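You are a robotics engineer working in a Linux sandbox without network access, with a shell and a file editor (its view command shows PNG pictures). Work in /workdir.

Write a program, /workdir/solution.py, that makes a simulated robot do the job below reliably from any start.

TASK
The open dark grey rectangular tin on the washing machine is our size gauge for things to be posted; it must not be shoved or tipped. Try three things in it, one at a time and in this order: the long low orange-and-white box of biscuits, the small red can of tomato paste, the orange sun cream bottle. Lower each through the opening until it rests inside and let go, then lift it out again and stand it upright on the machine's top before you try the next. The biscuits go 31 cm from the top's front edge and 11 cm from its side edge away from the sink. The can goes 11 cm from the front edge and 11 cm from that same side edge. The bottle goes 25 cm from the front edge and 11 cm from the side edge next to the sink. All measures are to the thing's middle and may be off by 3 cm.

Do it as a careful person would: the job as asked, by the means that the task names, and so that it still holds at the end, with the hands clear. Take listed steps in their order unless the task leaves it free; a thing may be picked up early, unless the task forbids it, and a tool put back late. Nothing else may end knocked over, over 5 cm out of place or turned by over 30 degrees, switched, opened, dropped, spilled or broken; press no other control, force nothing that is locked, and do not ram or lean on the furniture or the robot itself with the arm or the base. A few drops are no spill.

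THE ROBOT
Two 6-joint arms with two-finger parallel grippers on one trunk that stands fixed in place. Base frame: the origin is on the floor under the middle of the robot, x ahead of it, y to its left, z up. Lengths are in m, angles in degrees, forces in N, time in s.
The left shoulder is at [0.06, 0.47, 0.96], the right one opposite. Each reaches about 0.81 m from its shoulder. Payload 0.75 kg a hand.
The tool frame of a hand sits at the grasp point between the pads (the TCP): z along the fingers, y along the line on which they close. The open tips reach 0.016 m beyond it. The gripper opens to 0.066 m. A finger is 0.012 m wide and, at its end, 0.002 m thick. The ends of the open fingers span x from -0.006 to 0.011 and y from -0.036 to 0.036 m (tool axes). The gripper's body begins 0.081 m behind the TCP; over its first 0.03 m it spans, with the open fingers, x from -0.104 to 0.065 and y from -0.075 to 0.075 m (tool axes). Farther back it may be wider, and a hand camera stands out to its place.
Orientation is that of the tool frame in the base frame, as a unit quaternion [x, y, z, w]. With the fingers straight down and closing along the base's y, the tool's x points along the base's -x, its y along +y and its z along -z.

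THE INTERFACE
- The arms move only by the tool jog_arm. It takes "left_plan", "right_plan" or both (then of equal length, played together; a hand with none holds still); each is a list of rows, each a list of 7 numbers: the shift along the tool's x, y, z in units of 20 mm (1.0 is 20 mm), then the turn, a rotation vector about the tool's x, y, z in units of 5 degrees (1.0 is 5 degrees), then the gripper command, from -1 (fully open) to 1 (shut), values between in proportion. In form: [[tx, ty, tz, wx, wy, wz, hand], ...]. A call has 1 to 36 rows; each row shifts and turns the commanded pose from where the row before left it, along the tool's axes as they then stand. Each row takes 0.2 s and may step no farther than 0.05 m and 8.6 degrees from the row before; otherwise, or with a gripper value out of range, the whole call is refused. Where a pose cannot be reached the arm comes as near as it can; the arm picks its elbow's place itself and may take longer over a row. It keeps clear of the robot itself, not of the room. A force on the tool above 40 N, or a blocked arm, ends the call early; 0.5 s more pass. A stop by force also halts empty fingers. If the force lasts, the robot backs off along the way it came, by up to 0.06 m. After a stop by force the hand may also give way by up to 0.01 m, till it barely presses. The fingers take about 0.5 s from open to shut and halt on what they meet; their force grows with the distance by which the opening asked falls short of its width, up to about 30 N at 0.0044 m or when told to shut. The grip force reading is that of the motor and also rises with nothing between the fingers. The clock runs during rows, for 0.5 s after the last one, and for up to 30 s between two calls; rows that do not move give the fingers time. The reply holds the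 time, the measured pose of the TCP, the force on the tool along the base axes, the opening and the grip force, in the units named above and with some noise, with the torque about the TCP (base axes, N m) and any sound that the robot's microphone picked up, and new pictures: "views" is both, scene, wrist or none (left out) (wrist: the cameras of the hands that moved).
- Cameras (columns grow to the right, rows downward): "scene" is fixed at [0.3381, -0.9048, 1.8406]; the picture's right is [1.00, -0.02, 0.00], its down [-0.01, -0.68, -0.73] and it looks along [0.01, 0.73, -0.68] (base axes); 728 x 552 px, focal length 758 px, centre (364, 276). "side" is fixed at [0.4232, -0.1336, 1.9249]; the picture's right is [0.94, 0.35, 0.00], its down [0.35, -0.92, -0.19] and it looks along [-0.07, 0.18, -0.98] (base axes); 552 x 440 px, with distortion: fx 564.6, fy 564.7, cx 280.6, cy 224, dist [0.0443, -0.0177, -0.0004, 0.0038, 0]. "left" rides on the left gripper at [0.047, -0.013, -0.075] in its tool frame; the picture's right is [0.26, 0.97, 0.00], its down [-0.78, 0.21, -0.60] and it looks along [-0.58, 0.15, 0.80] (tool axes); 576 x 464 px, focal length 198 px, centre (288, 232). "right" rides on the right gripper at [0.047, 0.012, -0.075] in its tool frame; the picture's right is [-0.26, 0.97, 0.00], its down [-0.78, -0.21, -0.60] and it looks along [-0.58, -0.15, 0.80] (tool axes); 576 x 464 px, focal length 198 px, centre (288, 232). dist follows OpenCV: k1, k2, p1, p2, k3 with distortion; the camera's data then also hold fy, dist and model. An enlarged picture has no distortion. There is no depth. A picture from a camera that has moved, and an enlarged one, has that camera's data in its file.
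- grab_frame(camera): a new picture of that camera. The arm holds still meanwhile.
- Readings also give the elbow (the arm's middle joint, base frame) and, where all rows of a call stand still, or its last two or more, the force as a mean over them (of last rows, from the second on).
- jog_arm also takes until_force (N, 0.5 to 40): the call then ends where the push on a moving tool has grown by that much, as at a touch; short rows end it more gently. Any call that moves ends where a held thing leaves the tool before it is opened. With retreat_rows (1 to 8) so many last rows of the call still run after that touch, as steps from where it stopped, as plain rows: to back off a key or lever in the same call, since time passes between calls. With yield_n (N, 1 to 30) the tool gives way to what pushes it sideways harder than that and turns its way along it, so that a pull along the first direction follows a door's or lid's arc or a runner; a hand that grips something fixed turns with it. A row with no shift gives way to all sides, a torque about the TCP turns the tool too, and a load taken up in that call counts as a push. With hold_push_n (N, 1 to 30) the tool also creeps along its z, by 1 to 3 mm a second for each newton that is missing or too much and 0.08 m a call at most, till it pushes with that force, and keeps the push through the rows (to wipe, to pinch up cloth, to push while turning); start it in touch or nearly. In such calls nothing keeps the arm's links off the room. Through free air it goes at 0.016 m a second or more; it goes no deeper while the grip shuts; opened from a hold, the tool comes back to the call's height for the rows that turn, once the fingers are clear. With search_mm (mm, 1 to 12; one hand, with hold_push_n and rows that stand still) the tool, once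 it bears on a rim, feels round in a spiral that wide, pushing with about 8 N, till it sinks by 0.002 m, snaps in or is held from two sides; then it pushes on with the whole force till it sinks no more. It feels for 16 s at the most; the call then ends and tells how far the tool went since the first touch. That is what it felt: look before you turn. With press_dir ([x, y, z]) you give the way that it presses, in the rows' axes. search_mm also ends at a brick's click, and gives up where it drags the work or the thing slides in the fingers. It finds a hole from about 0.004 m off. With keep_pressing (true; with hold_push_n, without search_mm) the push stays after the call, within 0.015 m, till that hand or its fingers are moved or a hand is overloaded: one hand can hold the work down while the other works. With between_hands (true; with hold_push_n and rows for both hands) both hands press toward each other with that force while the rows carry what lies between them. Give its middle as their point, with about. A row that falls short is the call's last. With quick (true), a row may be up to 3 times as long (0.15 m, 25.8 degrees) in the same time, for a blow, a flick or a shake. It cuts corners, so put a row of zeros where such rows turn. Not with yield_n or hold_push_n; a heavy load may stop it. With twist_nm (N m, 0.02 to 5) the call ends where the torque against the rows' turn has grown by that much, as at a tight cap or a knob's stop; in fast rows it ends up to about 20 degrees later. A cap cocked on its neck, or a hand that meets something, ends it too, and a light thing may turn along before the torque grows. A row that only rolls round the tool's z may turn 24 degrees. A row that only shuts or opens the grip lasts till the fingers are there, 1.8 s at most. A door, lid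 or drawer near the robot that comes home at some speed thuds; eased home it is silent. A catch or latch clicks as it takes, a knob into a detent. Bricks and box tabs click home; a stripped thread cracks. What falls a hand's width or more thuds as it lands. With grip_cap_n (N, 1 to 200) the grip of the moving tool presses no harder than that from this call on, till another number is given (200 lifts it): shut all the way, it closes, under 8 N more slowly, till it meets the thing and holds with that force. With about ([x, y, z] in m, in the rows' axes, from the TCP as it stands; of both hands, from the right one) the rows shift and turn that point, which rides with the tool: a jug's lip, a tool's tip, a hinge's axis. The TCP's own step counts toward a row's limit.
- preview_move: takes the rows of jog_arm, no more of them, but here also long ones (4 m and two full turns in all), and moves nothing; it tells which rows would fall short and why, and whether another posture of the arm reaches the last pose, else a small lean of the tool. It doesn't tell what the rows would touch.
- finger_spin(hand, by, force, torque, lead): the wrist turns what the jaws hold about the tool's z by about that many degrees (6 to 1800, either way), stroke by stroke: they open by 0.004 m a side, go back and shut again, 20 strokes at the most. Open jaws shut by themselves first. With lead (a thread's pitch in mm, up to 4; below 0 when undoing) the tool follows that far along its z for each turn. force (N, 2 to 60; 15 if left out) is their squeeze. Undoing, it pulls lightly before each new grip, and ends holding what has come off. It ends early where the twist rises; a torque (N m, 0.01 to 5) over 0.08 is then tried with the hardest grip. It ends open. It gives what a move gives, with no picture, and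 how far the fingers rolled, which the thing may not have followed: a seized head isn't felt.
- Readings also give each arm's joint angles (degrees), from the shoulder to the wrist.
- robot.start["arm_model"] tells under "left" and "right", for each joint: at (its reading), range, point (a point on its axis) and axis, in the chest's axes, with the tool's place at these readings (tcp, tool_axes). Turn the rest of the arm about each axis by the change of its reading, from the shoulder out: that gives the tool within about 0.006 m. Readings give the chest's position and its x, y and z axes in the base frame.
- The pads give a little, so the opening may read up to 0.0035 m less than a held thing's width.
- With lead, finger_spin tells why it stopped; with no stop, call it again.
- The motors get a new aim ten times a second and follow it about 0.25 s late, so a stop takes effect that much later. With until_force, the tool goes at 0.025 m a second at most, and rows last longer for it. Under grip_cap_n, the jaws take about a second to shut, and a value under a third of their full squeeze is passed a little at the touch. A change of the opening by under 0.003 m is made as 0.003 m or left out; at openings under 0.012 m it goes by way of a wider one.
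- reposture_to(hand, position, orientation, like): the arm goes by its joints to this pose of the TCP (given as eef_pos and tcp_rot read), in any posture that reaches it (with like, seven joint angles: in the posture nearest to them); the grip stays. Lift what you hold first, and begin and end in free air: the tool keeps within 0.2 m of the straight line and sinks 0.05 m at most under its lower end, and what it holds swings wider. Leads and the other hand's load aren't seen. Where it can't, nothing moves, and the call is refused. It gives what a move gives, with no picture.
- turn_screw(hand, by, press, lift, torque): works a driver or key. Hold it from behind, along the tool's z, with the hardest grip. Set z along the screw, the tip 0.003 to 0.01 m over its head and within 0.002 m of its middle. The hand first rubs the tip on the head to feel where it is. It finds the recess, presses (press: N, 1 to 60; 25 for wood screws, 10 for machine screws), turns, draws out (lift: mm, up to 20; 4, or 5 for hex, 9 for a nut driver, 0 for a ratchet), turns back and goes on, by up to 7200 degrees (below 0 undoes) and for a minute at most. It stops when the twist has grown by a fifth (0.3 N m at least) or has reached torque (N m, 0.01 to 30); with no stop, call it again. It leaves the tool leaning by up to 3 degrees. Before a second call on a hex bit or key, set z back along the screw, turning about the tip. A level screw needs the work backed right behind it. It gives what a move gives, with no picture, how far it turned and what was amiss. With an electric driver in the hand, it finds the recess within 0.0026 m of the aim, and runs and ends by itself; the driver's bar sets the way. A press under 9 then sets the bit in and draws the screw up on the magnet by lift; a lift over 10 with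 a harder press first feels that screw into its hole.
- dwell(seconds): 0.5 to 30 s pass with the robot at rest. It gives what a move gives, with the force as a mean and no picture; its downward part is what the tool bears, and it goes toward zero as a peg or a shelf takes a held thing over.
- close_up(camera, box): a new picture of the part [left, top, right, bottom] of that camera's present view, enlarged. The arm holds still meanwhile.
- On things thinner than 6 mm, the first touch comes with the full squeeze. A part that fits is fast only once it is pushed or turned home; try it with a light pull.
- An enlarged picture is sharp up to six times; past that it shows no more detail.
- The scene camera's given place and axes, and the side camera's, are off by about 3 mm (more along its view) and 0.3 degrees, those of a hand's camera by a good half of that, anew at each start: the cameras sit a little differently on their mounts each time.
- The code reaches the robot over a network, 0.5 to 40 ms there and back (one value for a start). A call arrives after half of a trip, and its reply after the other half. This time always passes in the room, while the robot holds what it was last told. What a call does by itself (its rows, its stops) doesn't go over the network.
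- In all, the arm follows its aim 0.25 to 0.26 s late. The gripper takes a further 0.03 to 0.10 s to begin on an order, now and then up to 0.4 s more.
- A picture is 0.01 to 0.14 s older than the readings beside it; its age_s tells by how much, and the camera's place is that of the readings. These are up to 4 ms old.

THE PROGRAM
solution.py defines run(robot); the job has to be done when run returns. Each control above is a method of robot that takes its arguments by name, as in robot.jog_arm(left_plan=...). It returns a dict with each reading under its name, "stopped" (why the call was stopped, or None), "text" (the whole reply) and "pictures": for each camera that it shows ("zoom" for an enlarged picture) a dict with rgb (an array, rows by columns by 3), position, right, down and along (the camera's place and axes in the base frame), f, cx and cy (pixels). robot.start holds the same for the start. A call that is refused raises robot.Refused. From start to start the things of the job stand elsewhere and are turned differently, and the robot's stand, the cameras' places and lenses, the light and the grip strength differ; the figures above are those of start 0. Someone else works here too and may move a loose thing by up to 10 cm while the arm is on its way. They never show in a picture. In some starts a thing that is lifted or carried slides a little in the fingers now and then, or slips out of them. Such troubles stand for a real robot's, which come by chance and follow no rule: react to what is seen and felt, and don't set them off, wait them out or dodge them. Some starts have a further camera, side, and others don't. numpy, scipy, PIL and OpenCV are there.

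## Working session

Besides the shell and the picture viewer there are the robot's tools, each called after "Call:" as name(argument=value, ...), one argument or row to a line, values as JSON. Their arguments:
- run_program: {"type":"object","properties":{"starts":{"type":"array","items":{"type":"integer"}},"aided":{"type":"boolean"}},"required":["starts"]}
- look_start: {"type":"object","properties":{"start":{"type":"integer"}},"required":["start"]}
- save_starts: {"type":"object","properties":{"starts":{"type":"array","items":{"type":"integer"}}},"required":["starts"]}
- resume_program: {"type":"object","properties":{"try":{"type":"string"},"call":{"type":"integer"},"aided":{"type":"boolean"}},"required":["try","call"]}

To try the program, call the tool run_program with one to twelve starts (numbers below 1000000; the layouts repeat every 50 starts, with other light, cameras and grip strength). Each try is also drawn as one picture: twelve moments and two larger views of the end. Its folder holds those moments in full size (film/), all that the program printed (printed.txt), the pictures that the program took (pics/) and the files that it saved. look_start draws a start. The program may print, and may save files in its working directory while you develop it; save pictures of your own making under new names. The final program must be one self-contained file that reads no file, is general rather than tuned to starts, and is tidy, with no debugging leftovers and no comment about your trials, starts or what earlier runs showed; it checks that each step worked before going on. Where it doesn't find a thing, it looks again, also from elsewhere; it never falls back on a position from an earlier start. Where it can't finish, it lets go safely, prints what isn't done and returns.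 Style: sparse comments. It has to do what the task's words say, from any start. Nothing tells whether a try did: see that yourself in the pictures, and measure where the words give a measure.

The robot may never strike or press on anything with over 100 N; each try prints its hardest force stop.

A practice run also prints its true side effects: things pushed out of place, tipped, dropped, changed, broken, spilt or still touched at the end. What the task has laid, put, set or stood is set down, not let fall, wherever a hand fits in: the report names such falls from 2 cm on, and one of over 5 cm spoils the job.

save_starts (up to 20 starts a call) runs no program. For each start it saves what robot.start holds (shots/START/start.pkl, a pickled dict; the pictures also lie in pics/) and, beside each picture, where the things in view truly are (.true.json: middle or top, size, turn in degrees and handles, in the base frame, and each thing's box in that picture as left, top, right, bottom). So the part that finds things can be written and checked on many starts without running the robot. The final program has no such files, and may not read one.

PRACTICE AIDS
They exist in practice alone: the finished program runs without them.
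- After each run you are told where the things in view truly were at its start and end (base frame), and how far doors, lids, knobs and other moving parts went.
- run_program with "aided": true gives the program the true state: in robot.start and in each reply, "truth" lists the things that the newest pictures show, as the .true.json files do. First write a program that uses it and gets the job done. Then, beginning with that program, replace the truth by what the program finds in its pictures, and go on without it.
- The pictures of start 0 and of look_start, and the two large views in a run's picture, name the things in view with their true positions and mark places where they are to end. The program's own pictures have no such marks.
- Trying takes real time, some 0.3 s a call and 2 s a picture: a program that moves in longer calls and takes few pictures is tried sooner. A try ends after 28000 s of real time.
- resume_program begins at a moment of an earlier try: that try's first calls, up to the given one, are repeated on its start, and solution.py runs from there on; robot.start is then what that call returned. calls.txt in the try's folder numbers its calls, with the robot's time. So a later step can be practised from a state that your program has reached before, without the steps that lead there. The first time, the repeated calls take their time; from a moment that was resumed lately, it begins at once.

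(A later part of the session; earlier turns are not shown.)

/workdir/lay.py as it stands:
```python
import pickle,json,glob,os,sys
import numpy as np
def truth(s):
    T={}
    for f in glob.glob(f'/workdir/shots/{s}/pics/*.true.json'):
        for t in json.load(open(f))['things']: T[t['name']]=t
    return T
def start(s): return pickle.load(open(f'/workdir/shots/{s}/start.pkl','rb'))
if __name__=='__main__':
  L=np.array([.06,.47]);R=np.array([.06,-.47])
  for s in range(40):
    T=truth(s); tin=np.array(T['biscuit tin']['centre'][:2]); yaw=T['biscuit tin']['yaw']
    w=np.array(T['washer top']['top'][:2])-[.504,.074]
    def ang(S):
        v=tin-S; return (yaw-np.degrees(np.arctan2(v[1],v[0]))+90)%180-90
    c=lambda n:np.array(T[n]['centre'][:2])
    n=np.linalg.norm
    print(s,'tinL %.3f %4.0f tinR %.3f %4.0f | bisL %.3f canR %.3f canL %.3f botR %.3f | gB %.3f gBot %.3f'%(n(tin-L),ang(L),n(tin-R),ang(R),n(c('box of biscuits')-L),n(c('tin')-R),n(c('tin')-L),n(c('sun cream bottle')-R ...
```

View /workdir/start0/pics/000_scene.png

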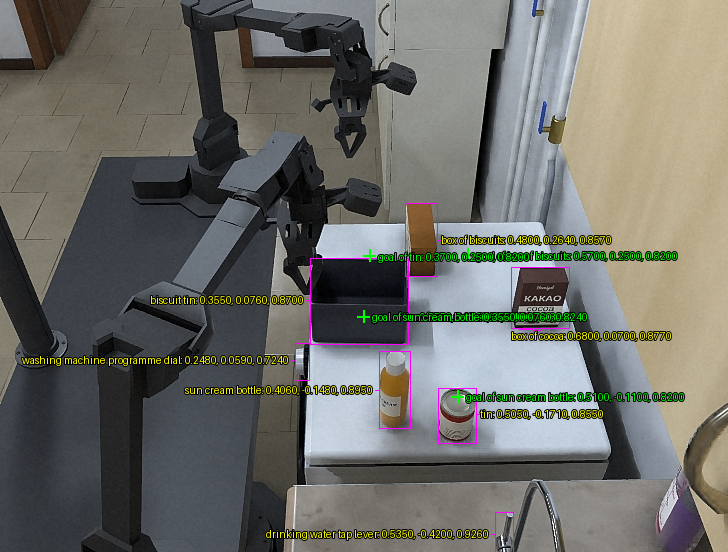

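```bash
cd /workdir; python3 lay.py; cat exp3.py; python3 -c "
import lay
d=lay.start(0)
print({k:(v if k not in('pictures','arm_model') else '...') for k,v in d.items()})
print(d['arm_model'])
print(lay.truth(0))
"
```

```text
0 tinL 0.492   51 tinR 0.621  -64 | bisL 0.468 canR 0.536 canL 0.780 botR 0.473 | gB 0.555 gBot 0.576  can-goal 0.061 tin-goals 0.277 0.175 0.242
1 tinL 0.562  -68 tinR 0.719   19 | bisL 0.435 canR 0.616 canL 0.722 botR 0.559 | gB 0.537 gBot 0.609  can-goal 0.029 tin-goals 0.210 0.228 0.167
2 tinL 0.645  -35 tinR 0.628   50 | bisL 0.460 canR 0.573 canL 0.799 botR 0.435 | gB 0.577 gBot 0.546  can-goal 0.035 tin-goals 0.226 0.242 0.150
3 tinL 0.551   17 tinR 0.626  -89 | bisL 0.450 canR 0.572 canL 0.810 botR 0.397 | gB 0.555 gBot 0.576  can-goal 0.076 tin-goals 0.257 0.208 0.185
4 tinL 0.496   46 tinR 0.640  -66 | bisL 0.449 canR 0.531 canL 0.586 botR 0.457 | gB 0.585 gBot 0.647  can-goal 0.201 tin-goals 0.325 0.219 0.236
5 tinL 0.581   14 tinR 0.673  -83 | bisL 0.461 canR 0.580 canL 0.763 botR 0.483 | gB 0.602 gBot 0.616  can-goal 0.037 tin-goals 0.239 0.196 0.192
6 tinL 0.624    8 tinR 0.695  -82 | bisL 0.455 canR 0.507 canL 0.783 botR 0.453 | gB 0.555 gBot 0.576  can-goal 0.084 tin-goals 0.206 0.251 0.160
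7 tinL 0.591   56 tinR 0.752  -32 | bisL 0.385 canR 0.655 canL 0.801 botR 0.406 | gB 0.537 gBot 0.609  can-goal 0.113 tin-goals 0.190 0.247 0.175
8 tinL 0.612  -24 tinR 0.663   61 | bisL 0.489 canR 0.581 canL 0.799 botR 0.455 | gB 0.602 gBot 0.616  can-goal 0.051 tin-goals 0.251 0.226 0.161
9 tinL 0.465   30 tinR 0.692  -77 | bisL 0.403 canR 0.613 canL 0.713 botR 0.444 | gB 0.585 gBot 0.647  can-goal 0.037 tin-goals 0.283 0.163 0.264
10 tinL 0.486    6 tinR 0.629   72 | bisL 0.453 canR 0.544 canL 0.806 botR 0.415 | gB 0.555 gBot 0.576  can-goal 0.079 tin-goals 0.270 0.166 0.248
11 tinL 0.620   53 tinR 0.620  -45 | bisL 0.348 canR 0.558 canL 0.813 botR 0.384 | gB 0.555 gBot 0.576  can-goal 0.082 tin-goals 0.271 0.267 0.119
12 tinL 0.636  -40 tinR 0.667   48 | bisL 0.447 canR 0.589 canL 0.837 botR 0.383 | gB 0.577 gBot 0.546  can-goal 0.073 tin-goals 0.188 0.228 0.181
13 tinL 0.623   22 tinR 0.678  -71 | bisL 0.442 canR 0.630 canL 0.765 botR 0.420 | gB 0.555 gBot 0.576  can-goal 0.061 tin-goals 0.221 0.254 0.148
14 tinL 0.554   18 tinR 0.666  -83 | bisL 0.368 canR 0.574 canL 0.710 botR 0.427 | gB 0.555 gBot 0.576  can-goal 0.024 tin-goals 0.216 0.193 0.194
15 tinL 0.627   68 tinR 0.698  -22 | bisL 0.444 canR 0.535 canL 0.783 botR 0.443 | gB 0.555 gBot 0.576  can-goal 0.064 tin-goals 0.205 0.254 0.161
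16 tinL 0.449   -9 tinR 0.653   55 | bisL 0.449 canR 0.569 canL 0.615 botR 0.473 | gB 0.537 gBot 0.609  can-goal 0.096 tin-goals 0.292 0.183 0.246
17 tinL 0.628  -18 tinR 0.671   70 | bisL 0.386 canR 0.554 canL 0.785 botR 0.392 | gB 0.555 gBot 0.576  can-goal 0.056 tin-goals 0.229 0.260 0.140
18 tinL 0.655  -39 tinR 0.646   48 | bisL 0.417 canR 0.454 canL 0.644 botR 0.388 | gB 0.622 gBot 0.588  can-goal 0.227 tin-goals 0.234 0.225 0.162
19 tinL 0.692   55 tinR 0.669  -33 | bisL 0.443 canR 0.547 canL 0.826 botR 0.416 | gB 0.577 gBot 0.546  can-goal 0.052 tin-goals 0.217 0.282 0.150
20 tinL 0.558   66 tinR 0.617  -40 | bisL 0.435 canR 0.618 canL 0.802 botR 0.449 | gB 0.602 gBot 0.616  can-goal 0.036 tin-goals 0.298 0.213 0.209
21 tinL 0.617   37 tinR 0.659  -58 | bisL 0.542 canR 0.593 canL 0.769 botR 0.496 | gB 0.602 gBot 0.616  can-goal 0.024 tin-goals 0.256 0.232 0.155
22 tinL 0.391   44 tinR 0.719  -68 | bisL 0.463 canR 0.585 canL 0.642 botR 0.480 | gB 0.537 gBot 0.609  can-goal 0.060 tin-goals 0.256 0.112 0.306
23 tinL 0.618  -60 tinR 0.734   32 | bisL 0.394 canR 0.595 canL 0.551 botR 0.471 | gB 0.538 gBot 0.609  can-goal 0.150 tin-goals 0.218 0.276 0.148
24 tinL 0.531  -40 tinR 0.655   35 | bisL 0.418 canR 0.584 canL 0.777 botR 0.436 | gB 0.538 gBot 0.609  can-goal 0.086 tin-goals 0.269 0.227 0.166
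25 tinL 0.631   73 tinR 0.660  -21 | bisL 0.454 canR 0.468 canL 0.739 botR 0.364 | gB 0.555 gBot 0.576  can-goal 0.108 tin-goals 0.240 0.265 0.130
26 tinL 0.523  -41 tinR 0.673   36 | bisL 0.450 canR 0.719 canL 0.688 botR 0.468 | gB 0.585 gBot 0.647  can-goal 0.085 tin-goals 0.283 0.205 0.206
27 tinL 0.561  -46 tinR 0.611   27 | bisL 0.481 canR 0.596 canL 0.839 botR 0.451 | gB 0.555 gBot 0.576  can-goal 0.105 tin-goals 0.272 0.222 0.173
28 tinL 0.496    7 tinR 0.666   80 | bisL 0.549 canR 0.651 canL 0.738 botR 0.523 | gB 0.602 gBot 0.616  can-goal 0.047 tin-goals 0.267 0.147 0.270
29 tinL 0.585   -2 tinR 0.642   78 | bisL 0.495 canR 0.483 canL 0.737 botR 0.415 | gB 0.555 gBot 0.576  can-goal 0.094 tin-goals 0.243 0.229 0.157
30 tinL 0.624   30 tinR 0.654  -65 | bisL 0.428 canR 0.645 canL 0.801 botR 0.416 | gB 0.622 gBot 0.588  can-goal 0.058 tin-goals 0.220 0.194 0.192
31 tinL 0.566  -41 tinR 0.605   32 | bisL 0.436 canR 0.614 canL 0.757 botR 0.437 | gB 0.555 gBot 0.576  can-goal 0.043 tin-goals 0.277 0.229 0.168
32 tinL 0.594  -57 tinR 0.566   15 | bisL 0.475 canR 0.552 canL 0.820 botR 0.343 | gB 0.577 gBot 0.546  can-goal 0.046 tin-goals 0.276 0.219 0.180
33 tinL 0.660   34 tinR 0.641  -58 | bisL 0.401 canR 0.495 canL 0.749 botR 0.383 | gB 0.622 gBot 0.588  can-goal 0.108 tin-goals 0.240 0.231 0.155
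34 tinL 0.622  -55 tinR 0.672   32 | bisL 0.474 canR 0.530 canL 0.787 botR 0.394 | gB 0.555 gBot 0.576  can-goal 0.070 tin-goals 0.226 0.254 0.144
35 tinL 0.646   55 tinR 0.564  -47 | bisL 0.500 canR 0.633 canL 0.788 botR 0.397 | gB 0.577 gBot 0.546  can-goal 0.086 tin-goals 0.284 0.263 0.128
36 tinL 0.604   74 tinR 0.643  -23 | bisL 0.416 canR 0.419 canL 0.636 botR 0.361 | gB 0.577 gBot 0.546  can-goal 0.220 tin-goals 0.201 0.200 0.190
37 tinL 0.556   45 tinR 0.654  -57 | bisL 0.376 canR 0.672 canL 0.724 botR 0.499 | gB 0.538 gBot 0.609  can-goal 0.068 tin-goals 0.271 0.247 0.142
38 tinL 0.533   67 tinR 0.649  -38 | bisL 0.413 canR 0.614 canL 0.802 botR 0.414 | gB 0.555 gBot 0.576  can-goal 0.076 tin-goals 0.235 0.183 0.206
39 tinL 0.568   65 tinR 0.579  -45 | bisL 0.357 canR 0.537 canL 0.784 botR 0.415 | gB 0.555 gBot 0.576  can-goal 0.064 tin-goals 0.303 0.244 0.168
import pickle
def run(robot):
    log=[];st=robot.start;rng=np.random.default_rng(0)
    rd=lambda d,h:frame(d[h+'_eef_pos'],Rotation.from_quat(d[h+'_tcp_rot']).as_matrix())
    def tool(p,yaw,pit=0): return frame(p,Rotation.from_euler('ZY',[yaw,-pit],degrees=True).as_matrix()@np.diag([-1.,1,-1]))
    L={h:Linkage(st['arm_model'][h],np.array([0,0,.96])) for h in HANDS}
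    cmd={h:rd(st,h) for h in HANDS}
    def go(h,T,step=.03,tag=''):
        g=gap(T,cmd[h]);n=int(max(1,np.ceil(np.linalg.norm(g[:3])/step),np.ceil(np.linalg.norm(g[3:])/.1)));rows=[];c=cmd[h]
        for i in range(n):
            t=nudge(cmd[h],g*(i+1)/n);r=inverse(c)@t;rows.append([*map(float,r[:3,3]/.02),*map(float,turn_vector(r[:3,:3])/DEG/5),-1]);c=t
        r=robot.jog_arm(**{h+'_plan':rows});cmd[h]=T
        log.append((h,tag,L[h].angles(T),L[h].angles(rd(r,h)),r[h+'_wrist_force'],r['time_s'],T,rd(r,h),r[h+'_joint angles']))
        if r['stopped'] or 'short' in r['text']: print(r['text'])
    go('right',tool([.25,-.45,1.15],0))
    for h,sg in (('left',-1),('right',1)):
        for d,pit,z in ((.40,0,1.08),(.53,0,1.03),(.62,30,1.06)):
            p=L[h].shoulder+d*np.array([.7,sg*.714,0]);p[2]=z
            T=tool(p,sg*45.6,pit);go(h,T,tag='far');q=L[h].angles(T)
            for k in list(range(1,5))+list(range(3,-5,-1))+list(range(-3,3)):
                go(h,L[h].pose(q+k*np.array([.25,.6,.6,.5,.5,.5])*DEG*[1,1,-1,1,1,1]),tag='sweep')
        go(h,tool([.25,-sg*.45,1.15],0))
    pickle.dump(log,open('log.pkl','wb'))
{'stopped': None, 'text': 'time_s: 0.0\nleft_eef_pos: [0.3388, 0.2464, 1.107]\nleft_tcp_rot: [0.001, 1.0, 0.003, -0.004]\nleft_wrist_force: [-0.2, 0.4, -0.2]\nleft_torque: [-0.06, -0.01, -0.03]\nleft_grip_width: 0.066\nleft_grip_force: 0.1\nleft_joint angles: [38.8, 0.7, 0.0, 80.2, 0.0, 99.8, 38.6]\nleft_elbow: [0.109, 0.43, 1.2589]\nright_eef_pos: [0.2725, -0.0988, 1.1059]\nright_tcp_rot: [-0.001, 1.0, -0.005, -0.004]\nright_wrist_force: [0.9, 0.9, 1.8]\nright_torque: [-0.04, 0.02, -0.01]\nright_grip_width: 0.066\nright_grip_force: 0.2\nright_joint angles: [60.1, 15.9, 0.0, 60.0, 0.2, 104.9, 60.0]\nright_elbow: [0.129, -0.3489, 1.2321]\nchest position: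 [-0.0002, 0.0, 0.9598]\nchest axes: [[1.0, -0.0004, 0.0], [0.0004, 1.0, 0.0], [0.0, 0.0, 1.0]]', 'time_s': 0.0, 'left_eef_pos': [0.3388, 0.2464, 1.107], 'left_tcp_rot': [0.001, 1.0, 0.003, -0.004], 'left_wrist_force': [-0.2, 0.4, -0.2], 'left_torque': [-0.06, -0.01, -0.03], 'left_grip_width': 0.066, 'left_grip_force': 0.1, 'left_joint angles': [38.8, 0.7, 0.0, 80.2, 0.0, 99.8, 38.6], 'left_elbow': [0.109, 0.43, 1.2589], 'right_eef_pos': [0.2725, -0.0988, 1.1059], 'right_tcp_rot': [-0.001, 1.0, -0.005, -0.004], 'right_wrist_force': [0.9, 0.9, 1.8], 'right_torque': [-0.04, 0.02, -0.01], 'right_grip_width': 0.066, 'right_grip_force': 0.2, 'right_joint angles': [60.1, 15.9, 0.0, 60.0, 0.2, 104.9, 60.0], 'right_elbow': [0.129, -0.3489, 1.2321], 'chest position': [-0.0002, 0.0, 0.9598], 'chest axes': [[1.0, -0.0004, 0.0], [0.0004, 1.0, 0.0], [0.0, 0.0, 1.0]], 'pictures': '...', 'arm_model': '...'}
{'left': {'at': [38.76, 0.69, 0.0, 80.22, -0.01, 99.76, 38.65], 'range': [[-175.0, 175.0], [-104.0, 70.0], [0.0, 0.0], [2.0, 178.0], [-175.0, 175.0], [-105.0, 126.0], [-175.0, 175.0]], 'point': [[0.06, 0.47, -0.048], [0.06, 0.47, 0.0], [0.06, 0.47, 0.0], [0.1092, 0.4305, 0.2993], [0.2632, 0.3068, 0.3309], [0.3402, 0.245, 0.3467], [0.3393, 0.2458, 0.2419]], 'axis': [[0.0, 0.0, -1.0], [0.6261, 0.7798, 0.0], [0.0, 0.0, 0.0], [0.6261, 0.7798, 0.0], [-0.7699, 0.6182, -0.1581], [0.6261, 0.7798, 0.0002], [0.0089, -0.0075, 0.9999]], 'slides': [False, False, False, False, False, False, False], 'tcp': [0.3385, 0.2465, 0.147], 'tool_axes': [[-1.0, 0.0011, 0.0081], [0.0012, 1.0, 0.0075], [-0.0081, 0.0075, -0.9999]]}, 'right': {'at': [60.14, 15.91, 0.0, 59.96, 0.19, 104.88, 60.0], 'range': [[-175.0, 175.0], [-104.0, 70.0], [0.0, 0.0], [2.0, 178.0], [-175.0, 175.0], [-105.0, 126.0], [-175.0, 175.0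]], 'point': [[0.06, -0.47, -0.0481], [0.06, -0.47, 0.0], [0.06, -0.47, 0.0], [0.1295, -0.349, 0.2722], [0.226, -0.1808, 0.321], [0.2743, -0.0967, 0.3454], [0.2733, -0.0977, 0.2407]], 'axis': [[0.0, 0.0, 1.0], [-0.8673, 0.4979, 0.0], [0.0, 0.0, 0.0], [-0.8673, 0.4979, 0.0], [0.4828, 0.841, 0.2441], [-0.8677, 0.4972, 0.0032], [-0.0093, -0.0097, -0.9999]], 'slides': [False, False, False, False, False, False, False], 'tcp': [0.2725, -0.0986, 0.1457], 'tool_axes': [[-1.0, -0.0024, 0.0085], [-0.0025, 1.0, -0.0097], [-0.0085, -0.0097, -0.9999]]}}
{'box of biscuits': {'name': 'box of biscuits', 'centre': [0.48, 0.264, 0.857], 'size': [0.14, 0.05, 0.075], 'yaw': -90.0, 'tilt': 0, 'foot_top_z': [0.82, 0.895], 'box': [226, 173, 312, 233]}, 'dark box': {'name': 'dark box', 'top': [0.355, 0.076, 0.824], 'size': [0.164, 0.114], 'yaw': 178.0}, 'washer top': {'name': 'washer top', 'top': [0.504, 0.074, 0.82], 'size': [0.42, 0.52], 'yaw': 180.0}, 'tin': {'name': 'tin', 'centre': [0.505, -0.171, 0.855], 'size': [0.054, 0.053, 0.07], 'yaw': 127.0, 'tilt': 0, 'foot_top_z': [0.82, 0.89], 'box': [0, 125, 24, 164]}, 'sun cream bottle': {'name': 'sun cream bottle', 'centre': [0.406, -0.148, 0.895], 'size': [0.046, 0.046, 0.15], 'yaw': -48.0, 'tilt': 0, 'foot_top_z': [0.82, 0.97]}, 'biscuit tin': {'name': 'biscuit tin', 'centre': [0.355, 0.076, 0.87], 'size': [0.17, 0.12, 0.1], 'yaw': 178.0, 'tilt': 0, 'foot_top_z': [0.82, 0.92], 'box': [29, 0, 212, 175]}, 'washing machine soap drawer': {'name': 'washing machine soap drawer', 'centre': [0.323, 0.252, 0.714], 'handles': [[0.262, 0.259, 0.712]], 'moves': 'slides', 'axis': [-1.0, 0.0, 0.0], 'now': 0.0, 'shut_open': [0.0, 0.15]}, 'washing machine no-spin key': {'name': 'washing machine no-spin key', 'centre': [0.258, -0.094, 0.695], 'handles': [[0.255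, -0.094, 0.695]], 'moves': 'slides', 'axis': [1.0, 0.0, 0.0], 'now': -0.0, 'shut_open': [0.0, 0.003]}, 'washing machine start key': {'name': 'washing machine start key', 'centre': [0.258, -0.13, 0.695], 'handles': [[0.255, -0.13, 0.695]], 'moves': 'slides', 'axis': [1.0, 0.0, 0.0], 'now': -0.0, 'shut_open': [0.0, 0.003]}, 'washing machine cold wash key': {'name': 'washing machine cold wash key', 'centre': [0.258, -0.058, 0.695], 'handles': [[0.255, -0.058, 0.695]], 'moves': 'slides', 'axis': [1.0, 0.0, 0.0], 'now': -0.0, 'shut_open': [0.0, 0.003]}, 'washing machine programme dial': {'name': 'washing machine programme dial', 'centre': [0.248, 0.059, 0.724], 'handles': [[0.24, 0.059, 0.724]], 'moves': 'turns', 'axis': [1.0, 0.0, 0.0], 'pivot': [0.261, 0.059, 0.724], 'now': 0.0, 'shut_open': [0.0, 315.0], 'box': [181, 0, 200, 8]}, 'washing machine power key': {'name': 'washing machine power key', 'centre': [0.258, -0.166, 0.695], 'handles': [[0.255, -0.166, 0.695]], 'moves': 'slides', 'axis': [1.0, 0.0, 0.0], 'now': -0.0, 'shut_open': [0.0, 0.003]}, 'box of cocoa': {'name': 'box of cocoa', 'centre': [0.68, 0.07, 0.877], 'size': [0.08, 0.04, 0.115], 'yaw': 180.0, 'tilt': 0, 'foot_top_z': [0.82, 0.935]}, 'drinking water tap lever': {'name': 'drinking water tap lever', 'centre': [0.535, -0.42, 0.926], 'handles': [[0.535, -0.416, 0.963]], 'moves': 'turns', 'axis': [0.0, -1.0, 0.0], 'pivot': [0.535, -0.425, 0.913], 'now': 0.0, 'shut_open': [0.0, 80.0]}}
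```

```bash
cd /workdir; ls runs; python3 - <<'E'
import pickle,glob,numpy as np
np.set_printoptions(precision=2, suppress=True, linewidth=200)
for f in sorted(glob.glob('runs/006*/log.pkl'))[:1]:
    L=pickle.load(open(f,'rb'));print(f,len(L))
    for h,tag,qc,qm,F,t,T,M,ja in L[1:58]:
        print(h[0],tag,np.degrees(qm)[1:3],'cmd-meas',np.degrees(qc-qm),'dz %.1f'%((M[2,3]-T[2,3])*1e3))
E
```

```text
003_start0
004_start0
005_start0
006_start0
006_start3
runs/006_start0/log.pkl 117
l far [71.23 65.  ] cmd-meas [-0.15 -0.62 -0.35 -0.32 -0.4   0.28] dz 2.5
l sweep [71.18 64.68] cmd-meas [ 0.13  0.03 -0.64 -0.06  0.11  0.12] dz -3.5
l sweep [71.26 63.97] cmd-meas [ 0.21  0.55 -0.52 -0.05  0.11  0.39] dz -6.5
l sweep [71.26 63.39] cmd-meas [ 0.08  1.15 -0.55  0.04  0.13 -0.07] dz -10.8
l sweep [71.55 62.57] cmd-meas [ 0.15  1.46 -0.33  0.05 -0.17  0.15] dz -11.8
l sweep [71.84 62.69] cmd-meas [ 0.05  0.57  0.16 -0.34 -0.19 -0.28] dz -3.1
l sweep [71.73 62.96] cmd-meas [ 0.17  0.08  0.48 -0.49 -0.3   0.16] dz 2.0
l sweep [71.77 63.58] cmd-meas [ 0.11 -0.56  0.46 -0.44 -0.37 -0.06] dz 6.3
l sweep [71.5  64.57] cmd-meas [ 0.09 -0.89  0.07 -0.25 -0.08  0.27] dz 6.6
l sweep [70.54 64.78] cmd-meas [ 0.17 -0.53  0.46 -0.5  -0.29 -0.12] dz 6.1
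l sweep [70.   65.61] cmd-meas [ 0.14 -0.59  0.24 -0.36 -0.02  0.26] dz 5.3
l sweep [69.59 66.04] cmd-meas [ 0.04 -0.78  0.4  -0.26 -0.16 -0.1 ] dz 7.5
l sweep [68.98 66.68] cmd-meas [-0.03 -0.77  0.36 -0.48 -0.29  0.09] dz 7.2
l sweep [68.94 66.82] cmd-meas [ 0.09 -0.13 -0.37  0.08 -0.09 -0.04] dz -1.0
l sweep [68.92 66.25] cmd-meas [ 0.07  0.49 -0.41  0.06 -0.12  0.32] dz -5.5
l sweep [68.91 65.86] cmd-meas [ 0.17  1.1  -0.61  0.04  0.28  0.02] dz -10.9
l sweep [68.98 64.89] cmd-meas [ 0.16  1.63 -0.25 -0.02 -0.12  0.22] dz -12.7
l sweep [69.7  64.35] cmd-meas [-0.04  1.51 -0.31 -0.11 -0.12  0.21] dz -12.1
l sweep [70.37 63.77] cmd-meas [-0.08  1.44 -0.33  0.14  0.02 -0.13] dz -11.7
l far [39.91 25.58] cmd-meas [-0.08 -1.97 -3.43 -0.42  1.54 -0.12] dz 0.8
l sweep [39.   22.33] cmd-meas [-0.04 -0.46 -0.79  0.12  0.22  0.31] dz 0.2
l sweep [38.93 21.74] cmd-meas [-0.07  0.21 -0.79  0.2   0.28  0.  ] dz -5.9
l sweep [38.92 20.59] cmd-meas [ 0.07  0.82 -0.25 -0.04 -0.14  0.05] dz -8.7
l sweep [39.03 20.33] cmd-meas [ 0.17  1.3  -0.58 -0.12  0.14  0.2 ] dz -14.9
l sweep [38.87 20.43] cmd-meas [-0.1   0.87 -0.09 -0.26 -0.32 -0.34] dz -8.4
l sweep [39.11 20.96] cmd-meas [-0.    0.02 -0.02 -0.3  -0.12 -0.35] dz -0.3
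l sweep [38.94 21.21] cmd-meas [-0.16 -0.41  0.33 -0.49 -0.34 -0.14] dz 5.4
l sweep [38.33 21.79] cmd-meas [-0.23 -0.39  0.35 -0.23 -0.22 -0.24] dz 5.4
l sweep [36.82 21.31] cmd-meas [-0.02  0.52  1.43 -0.5  -1.08 -0.21] dz 2.4
l sweep [36.31 21.64] cmd-meas [-0.17  0.43  1.7  -0.36 -0.73 -0.55] dz 4.6
l sweep [35.51 21.73] cmd-meas [-0.02  0.63  2.22 -0.48 -1.44 -0.09] dz 5.4
l sweep [35.14 22.58] cmd-meas [-0.12  0.4   1.97 -0.42 -1.09 -0.33] dz 6.2
l sweep [35.01 22.42] cmd-meas [ 0.16  1.13  1.52 -0.25 -1.01  0.24] dz -2.8
l sweep [34.81 21.02] cmd-meas [ 0.26  1.93  2.32 -0.22 -1.54  0.49] dz -6.2
l sweep [35.14 21.39] cmd-meas [ 0.16  2.19  1.36 -0.06 -0.9   0.08] dz -13.5
l sweep [35.69 21.58] cmd-meas [ 0.27  2.25  0.56 -0.18 -0.26  0.29] dz -18.0
l sweep [36.5  21.21] cmd-meas [ 0.23  2.03  0.33  0.1  -0.15  0.33] dz -17.2
l sweep [37.33 21.36] cmd-meas [ 0.3   1.8  -0.42 -0.06  0.28  0.46] dz -18.7
l far [39.32 27.19] cmd-meas [-0.11  2.45  1.24 -0.27 -1.34 -0.3 ] dz -20.4
l sweep [40.14 27.72] cmd-meas [-0.    2.23  0.11  0.16 -0.41 -0.03] dz -24.1
l sweep [40.22 26.28] cmd-meas [-0.08  2.75  0.95  0.15 -1.1  -0.17] dz -25.1
l sweep [41.29 26.72] cmd-meas [ 0.07  2.27 -0.09 -0.06 -0.16  0.14] dz -25.4
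l sweep [41.62 25.85] cmd-meas [-0.01  2.55  0.18  0.2  -0.27  0.08] dz -26.7
l sweep [41.72 25.82] cmd-meas [-0.25  1.85  0.81 -0.35 -0.79 -0.41] dz -15.8
l sweep [41.6 26.6] cmd-meas [-0.26  1.37  0.63 -0.39 -0.52 -0.38] dz -11.3
l sweep [41.86 28.74] cmd-meas [-0.28  0.51 -0.91 -0.2   0.46 -0.32] dz -10.9
l sweep [41.79 28.48] cmd-meas [-0.25 -0.02 -0.05 -0.17 -0.45 -0.41] dz -0.9
l sweep [40.92 28.31] cmd-meas [-0.09  0.25  0.72 -0.3  -0.89 -0.3 ] dz 0.7
l sweep [40.73 28.82] cmd-meas [-0.   -0.16  0.81 -0.53 -0.6  -0.37] dz 6.3
l sweep [40.12 29.82] cmd-meas [-0.07 -0.15  0.41 -0.35 -0.47 -0.02] dz 3.6
l sweep [39.48 30.08] cmd-meas [-0.03 -0.11  0.75 -0.36 -0.69 -0.19] dz 5.2
l sweep [39.52 30.48] cmd-meas [ 0.24  0.45 -0.25 -0.4  -0.06  0.37] dz -6.7
l sweep [39.48 29.96] cmd-meas [ 0.24  1.08 -0.33  0.09  0.    0.52] dz -14.0
l sweep [39.45 29.48] cmd-meas [ 0.32  1.72 -0.45 -0.21 -0.16  0.17] dz -22.0
l sweep [39.53 28.28] cmd-meas [ 0.2   2.24  0.15 -0.11 -0.7   0.17] dz -24.4
l sweep [40.3  28.36] cmd-meas [ 0.18  2.07 -0.53  0.15 -0.18  0.2 ] dz -26.2
l sweep [41.58 28.54] cmd-meas [ 0.17  1.38 -1.31 -0.01  0.39  0.22] dz -23.1
```

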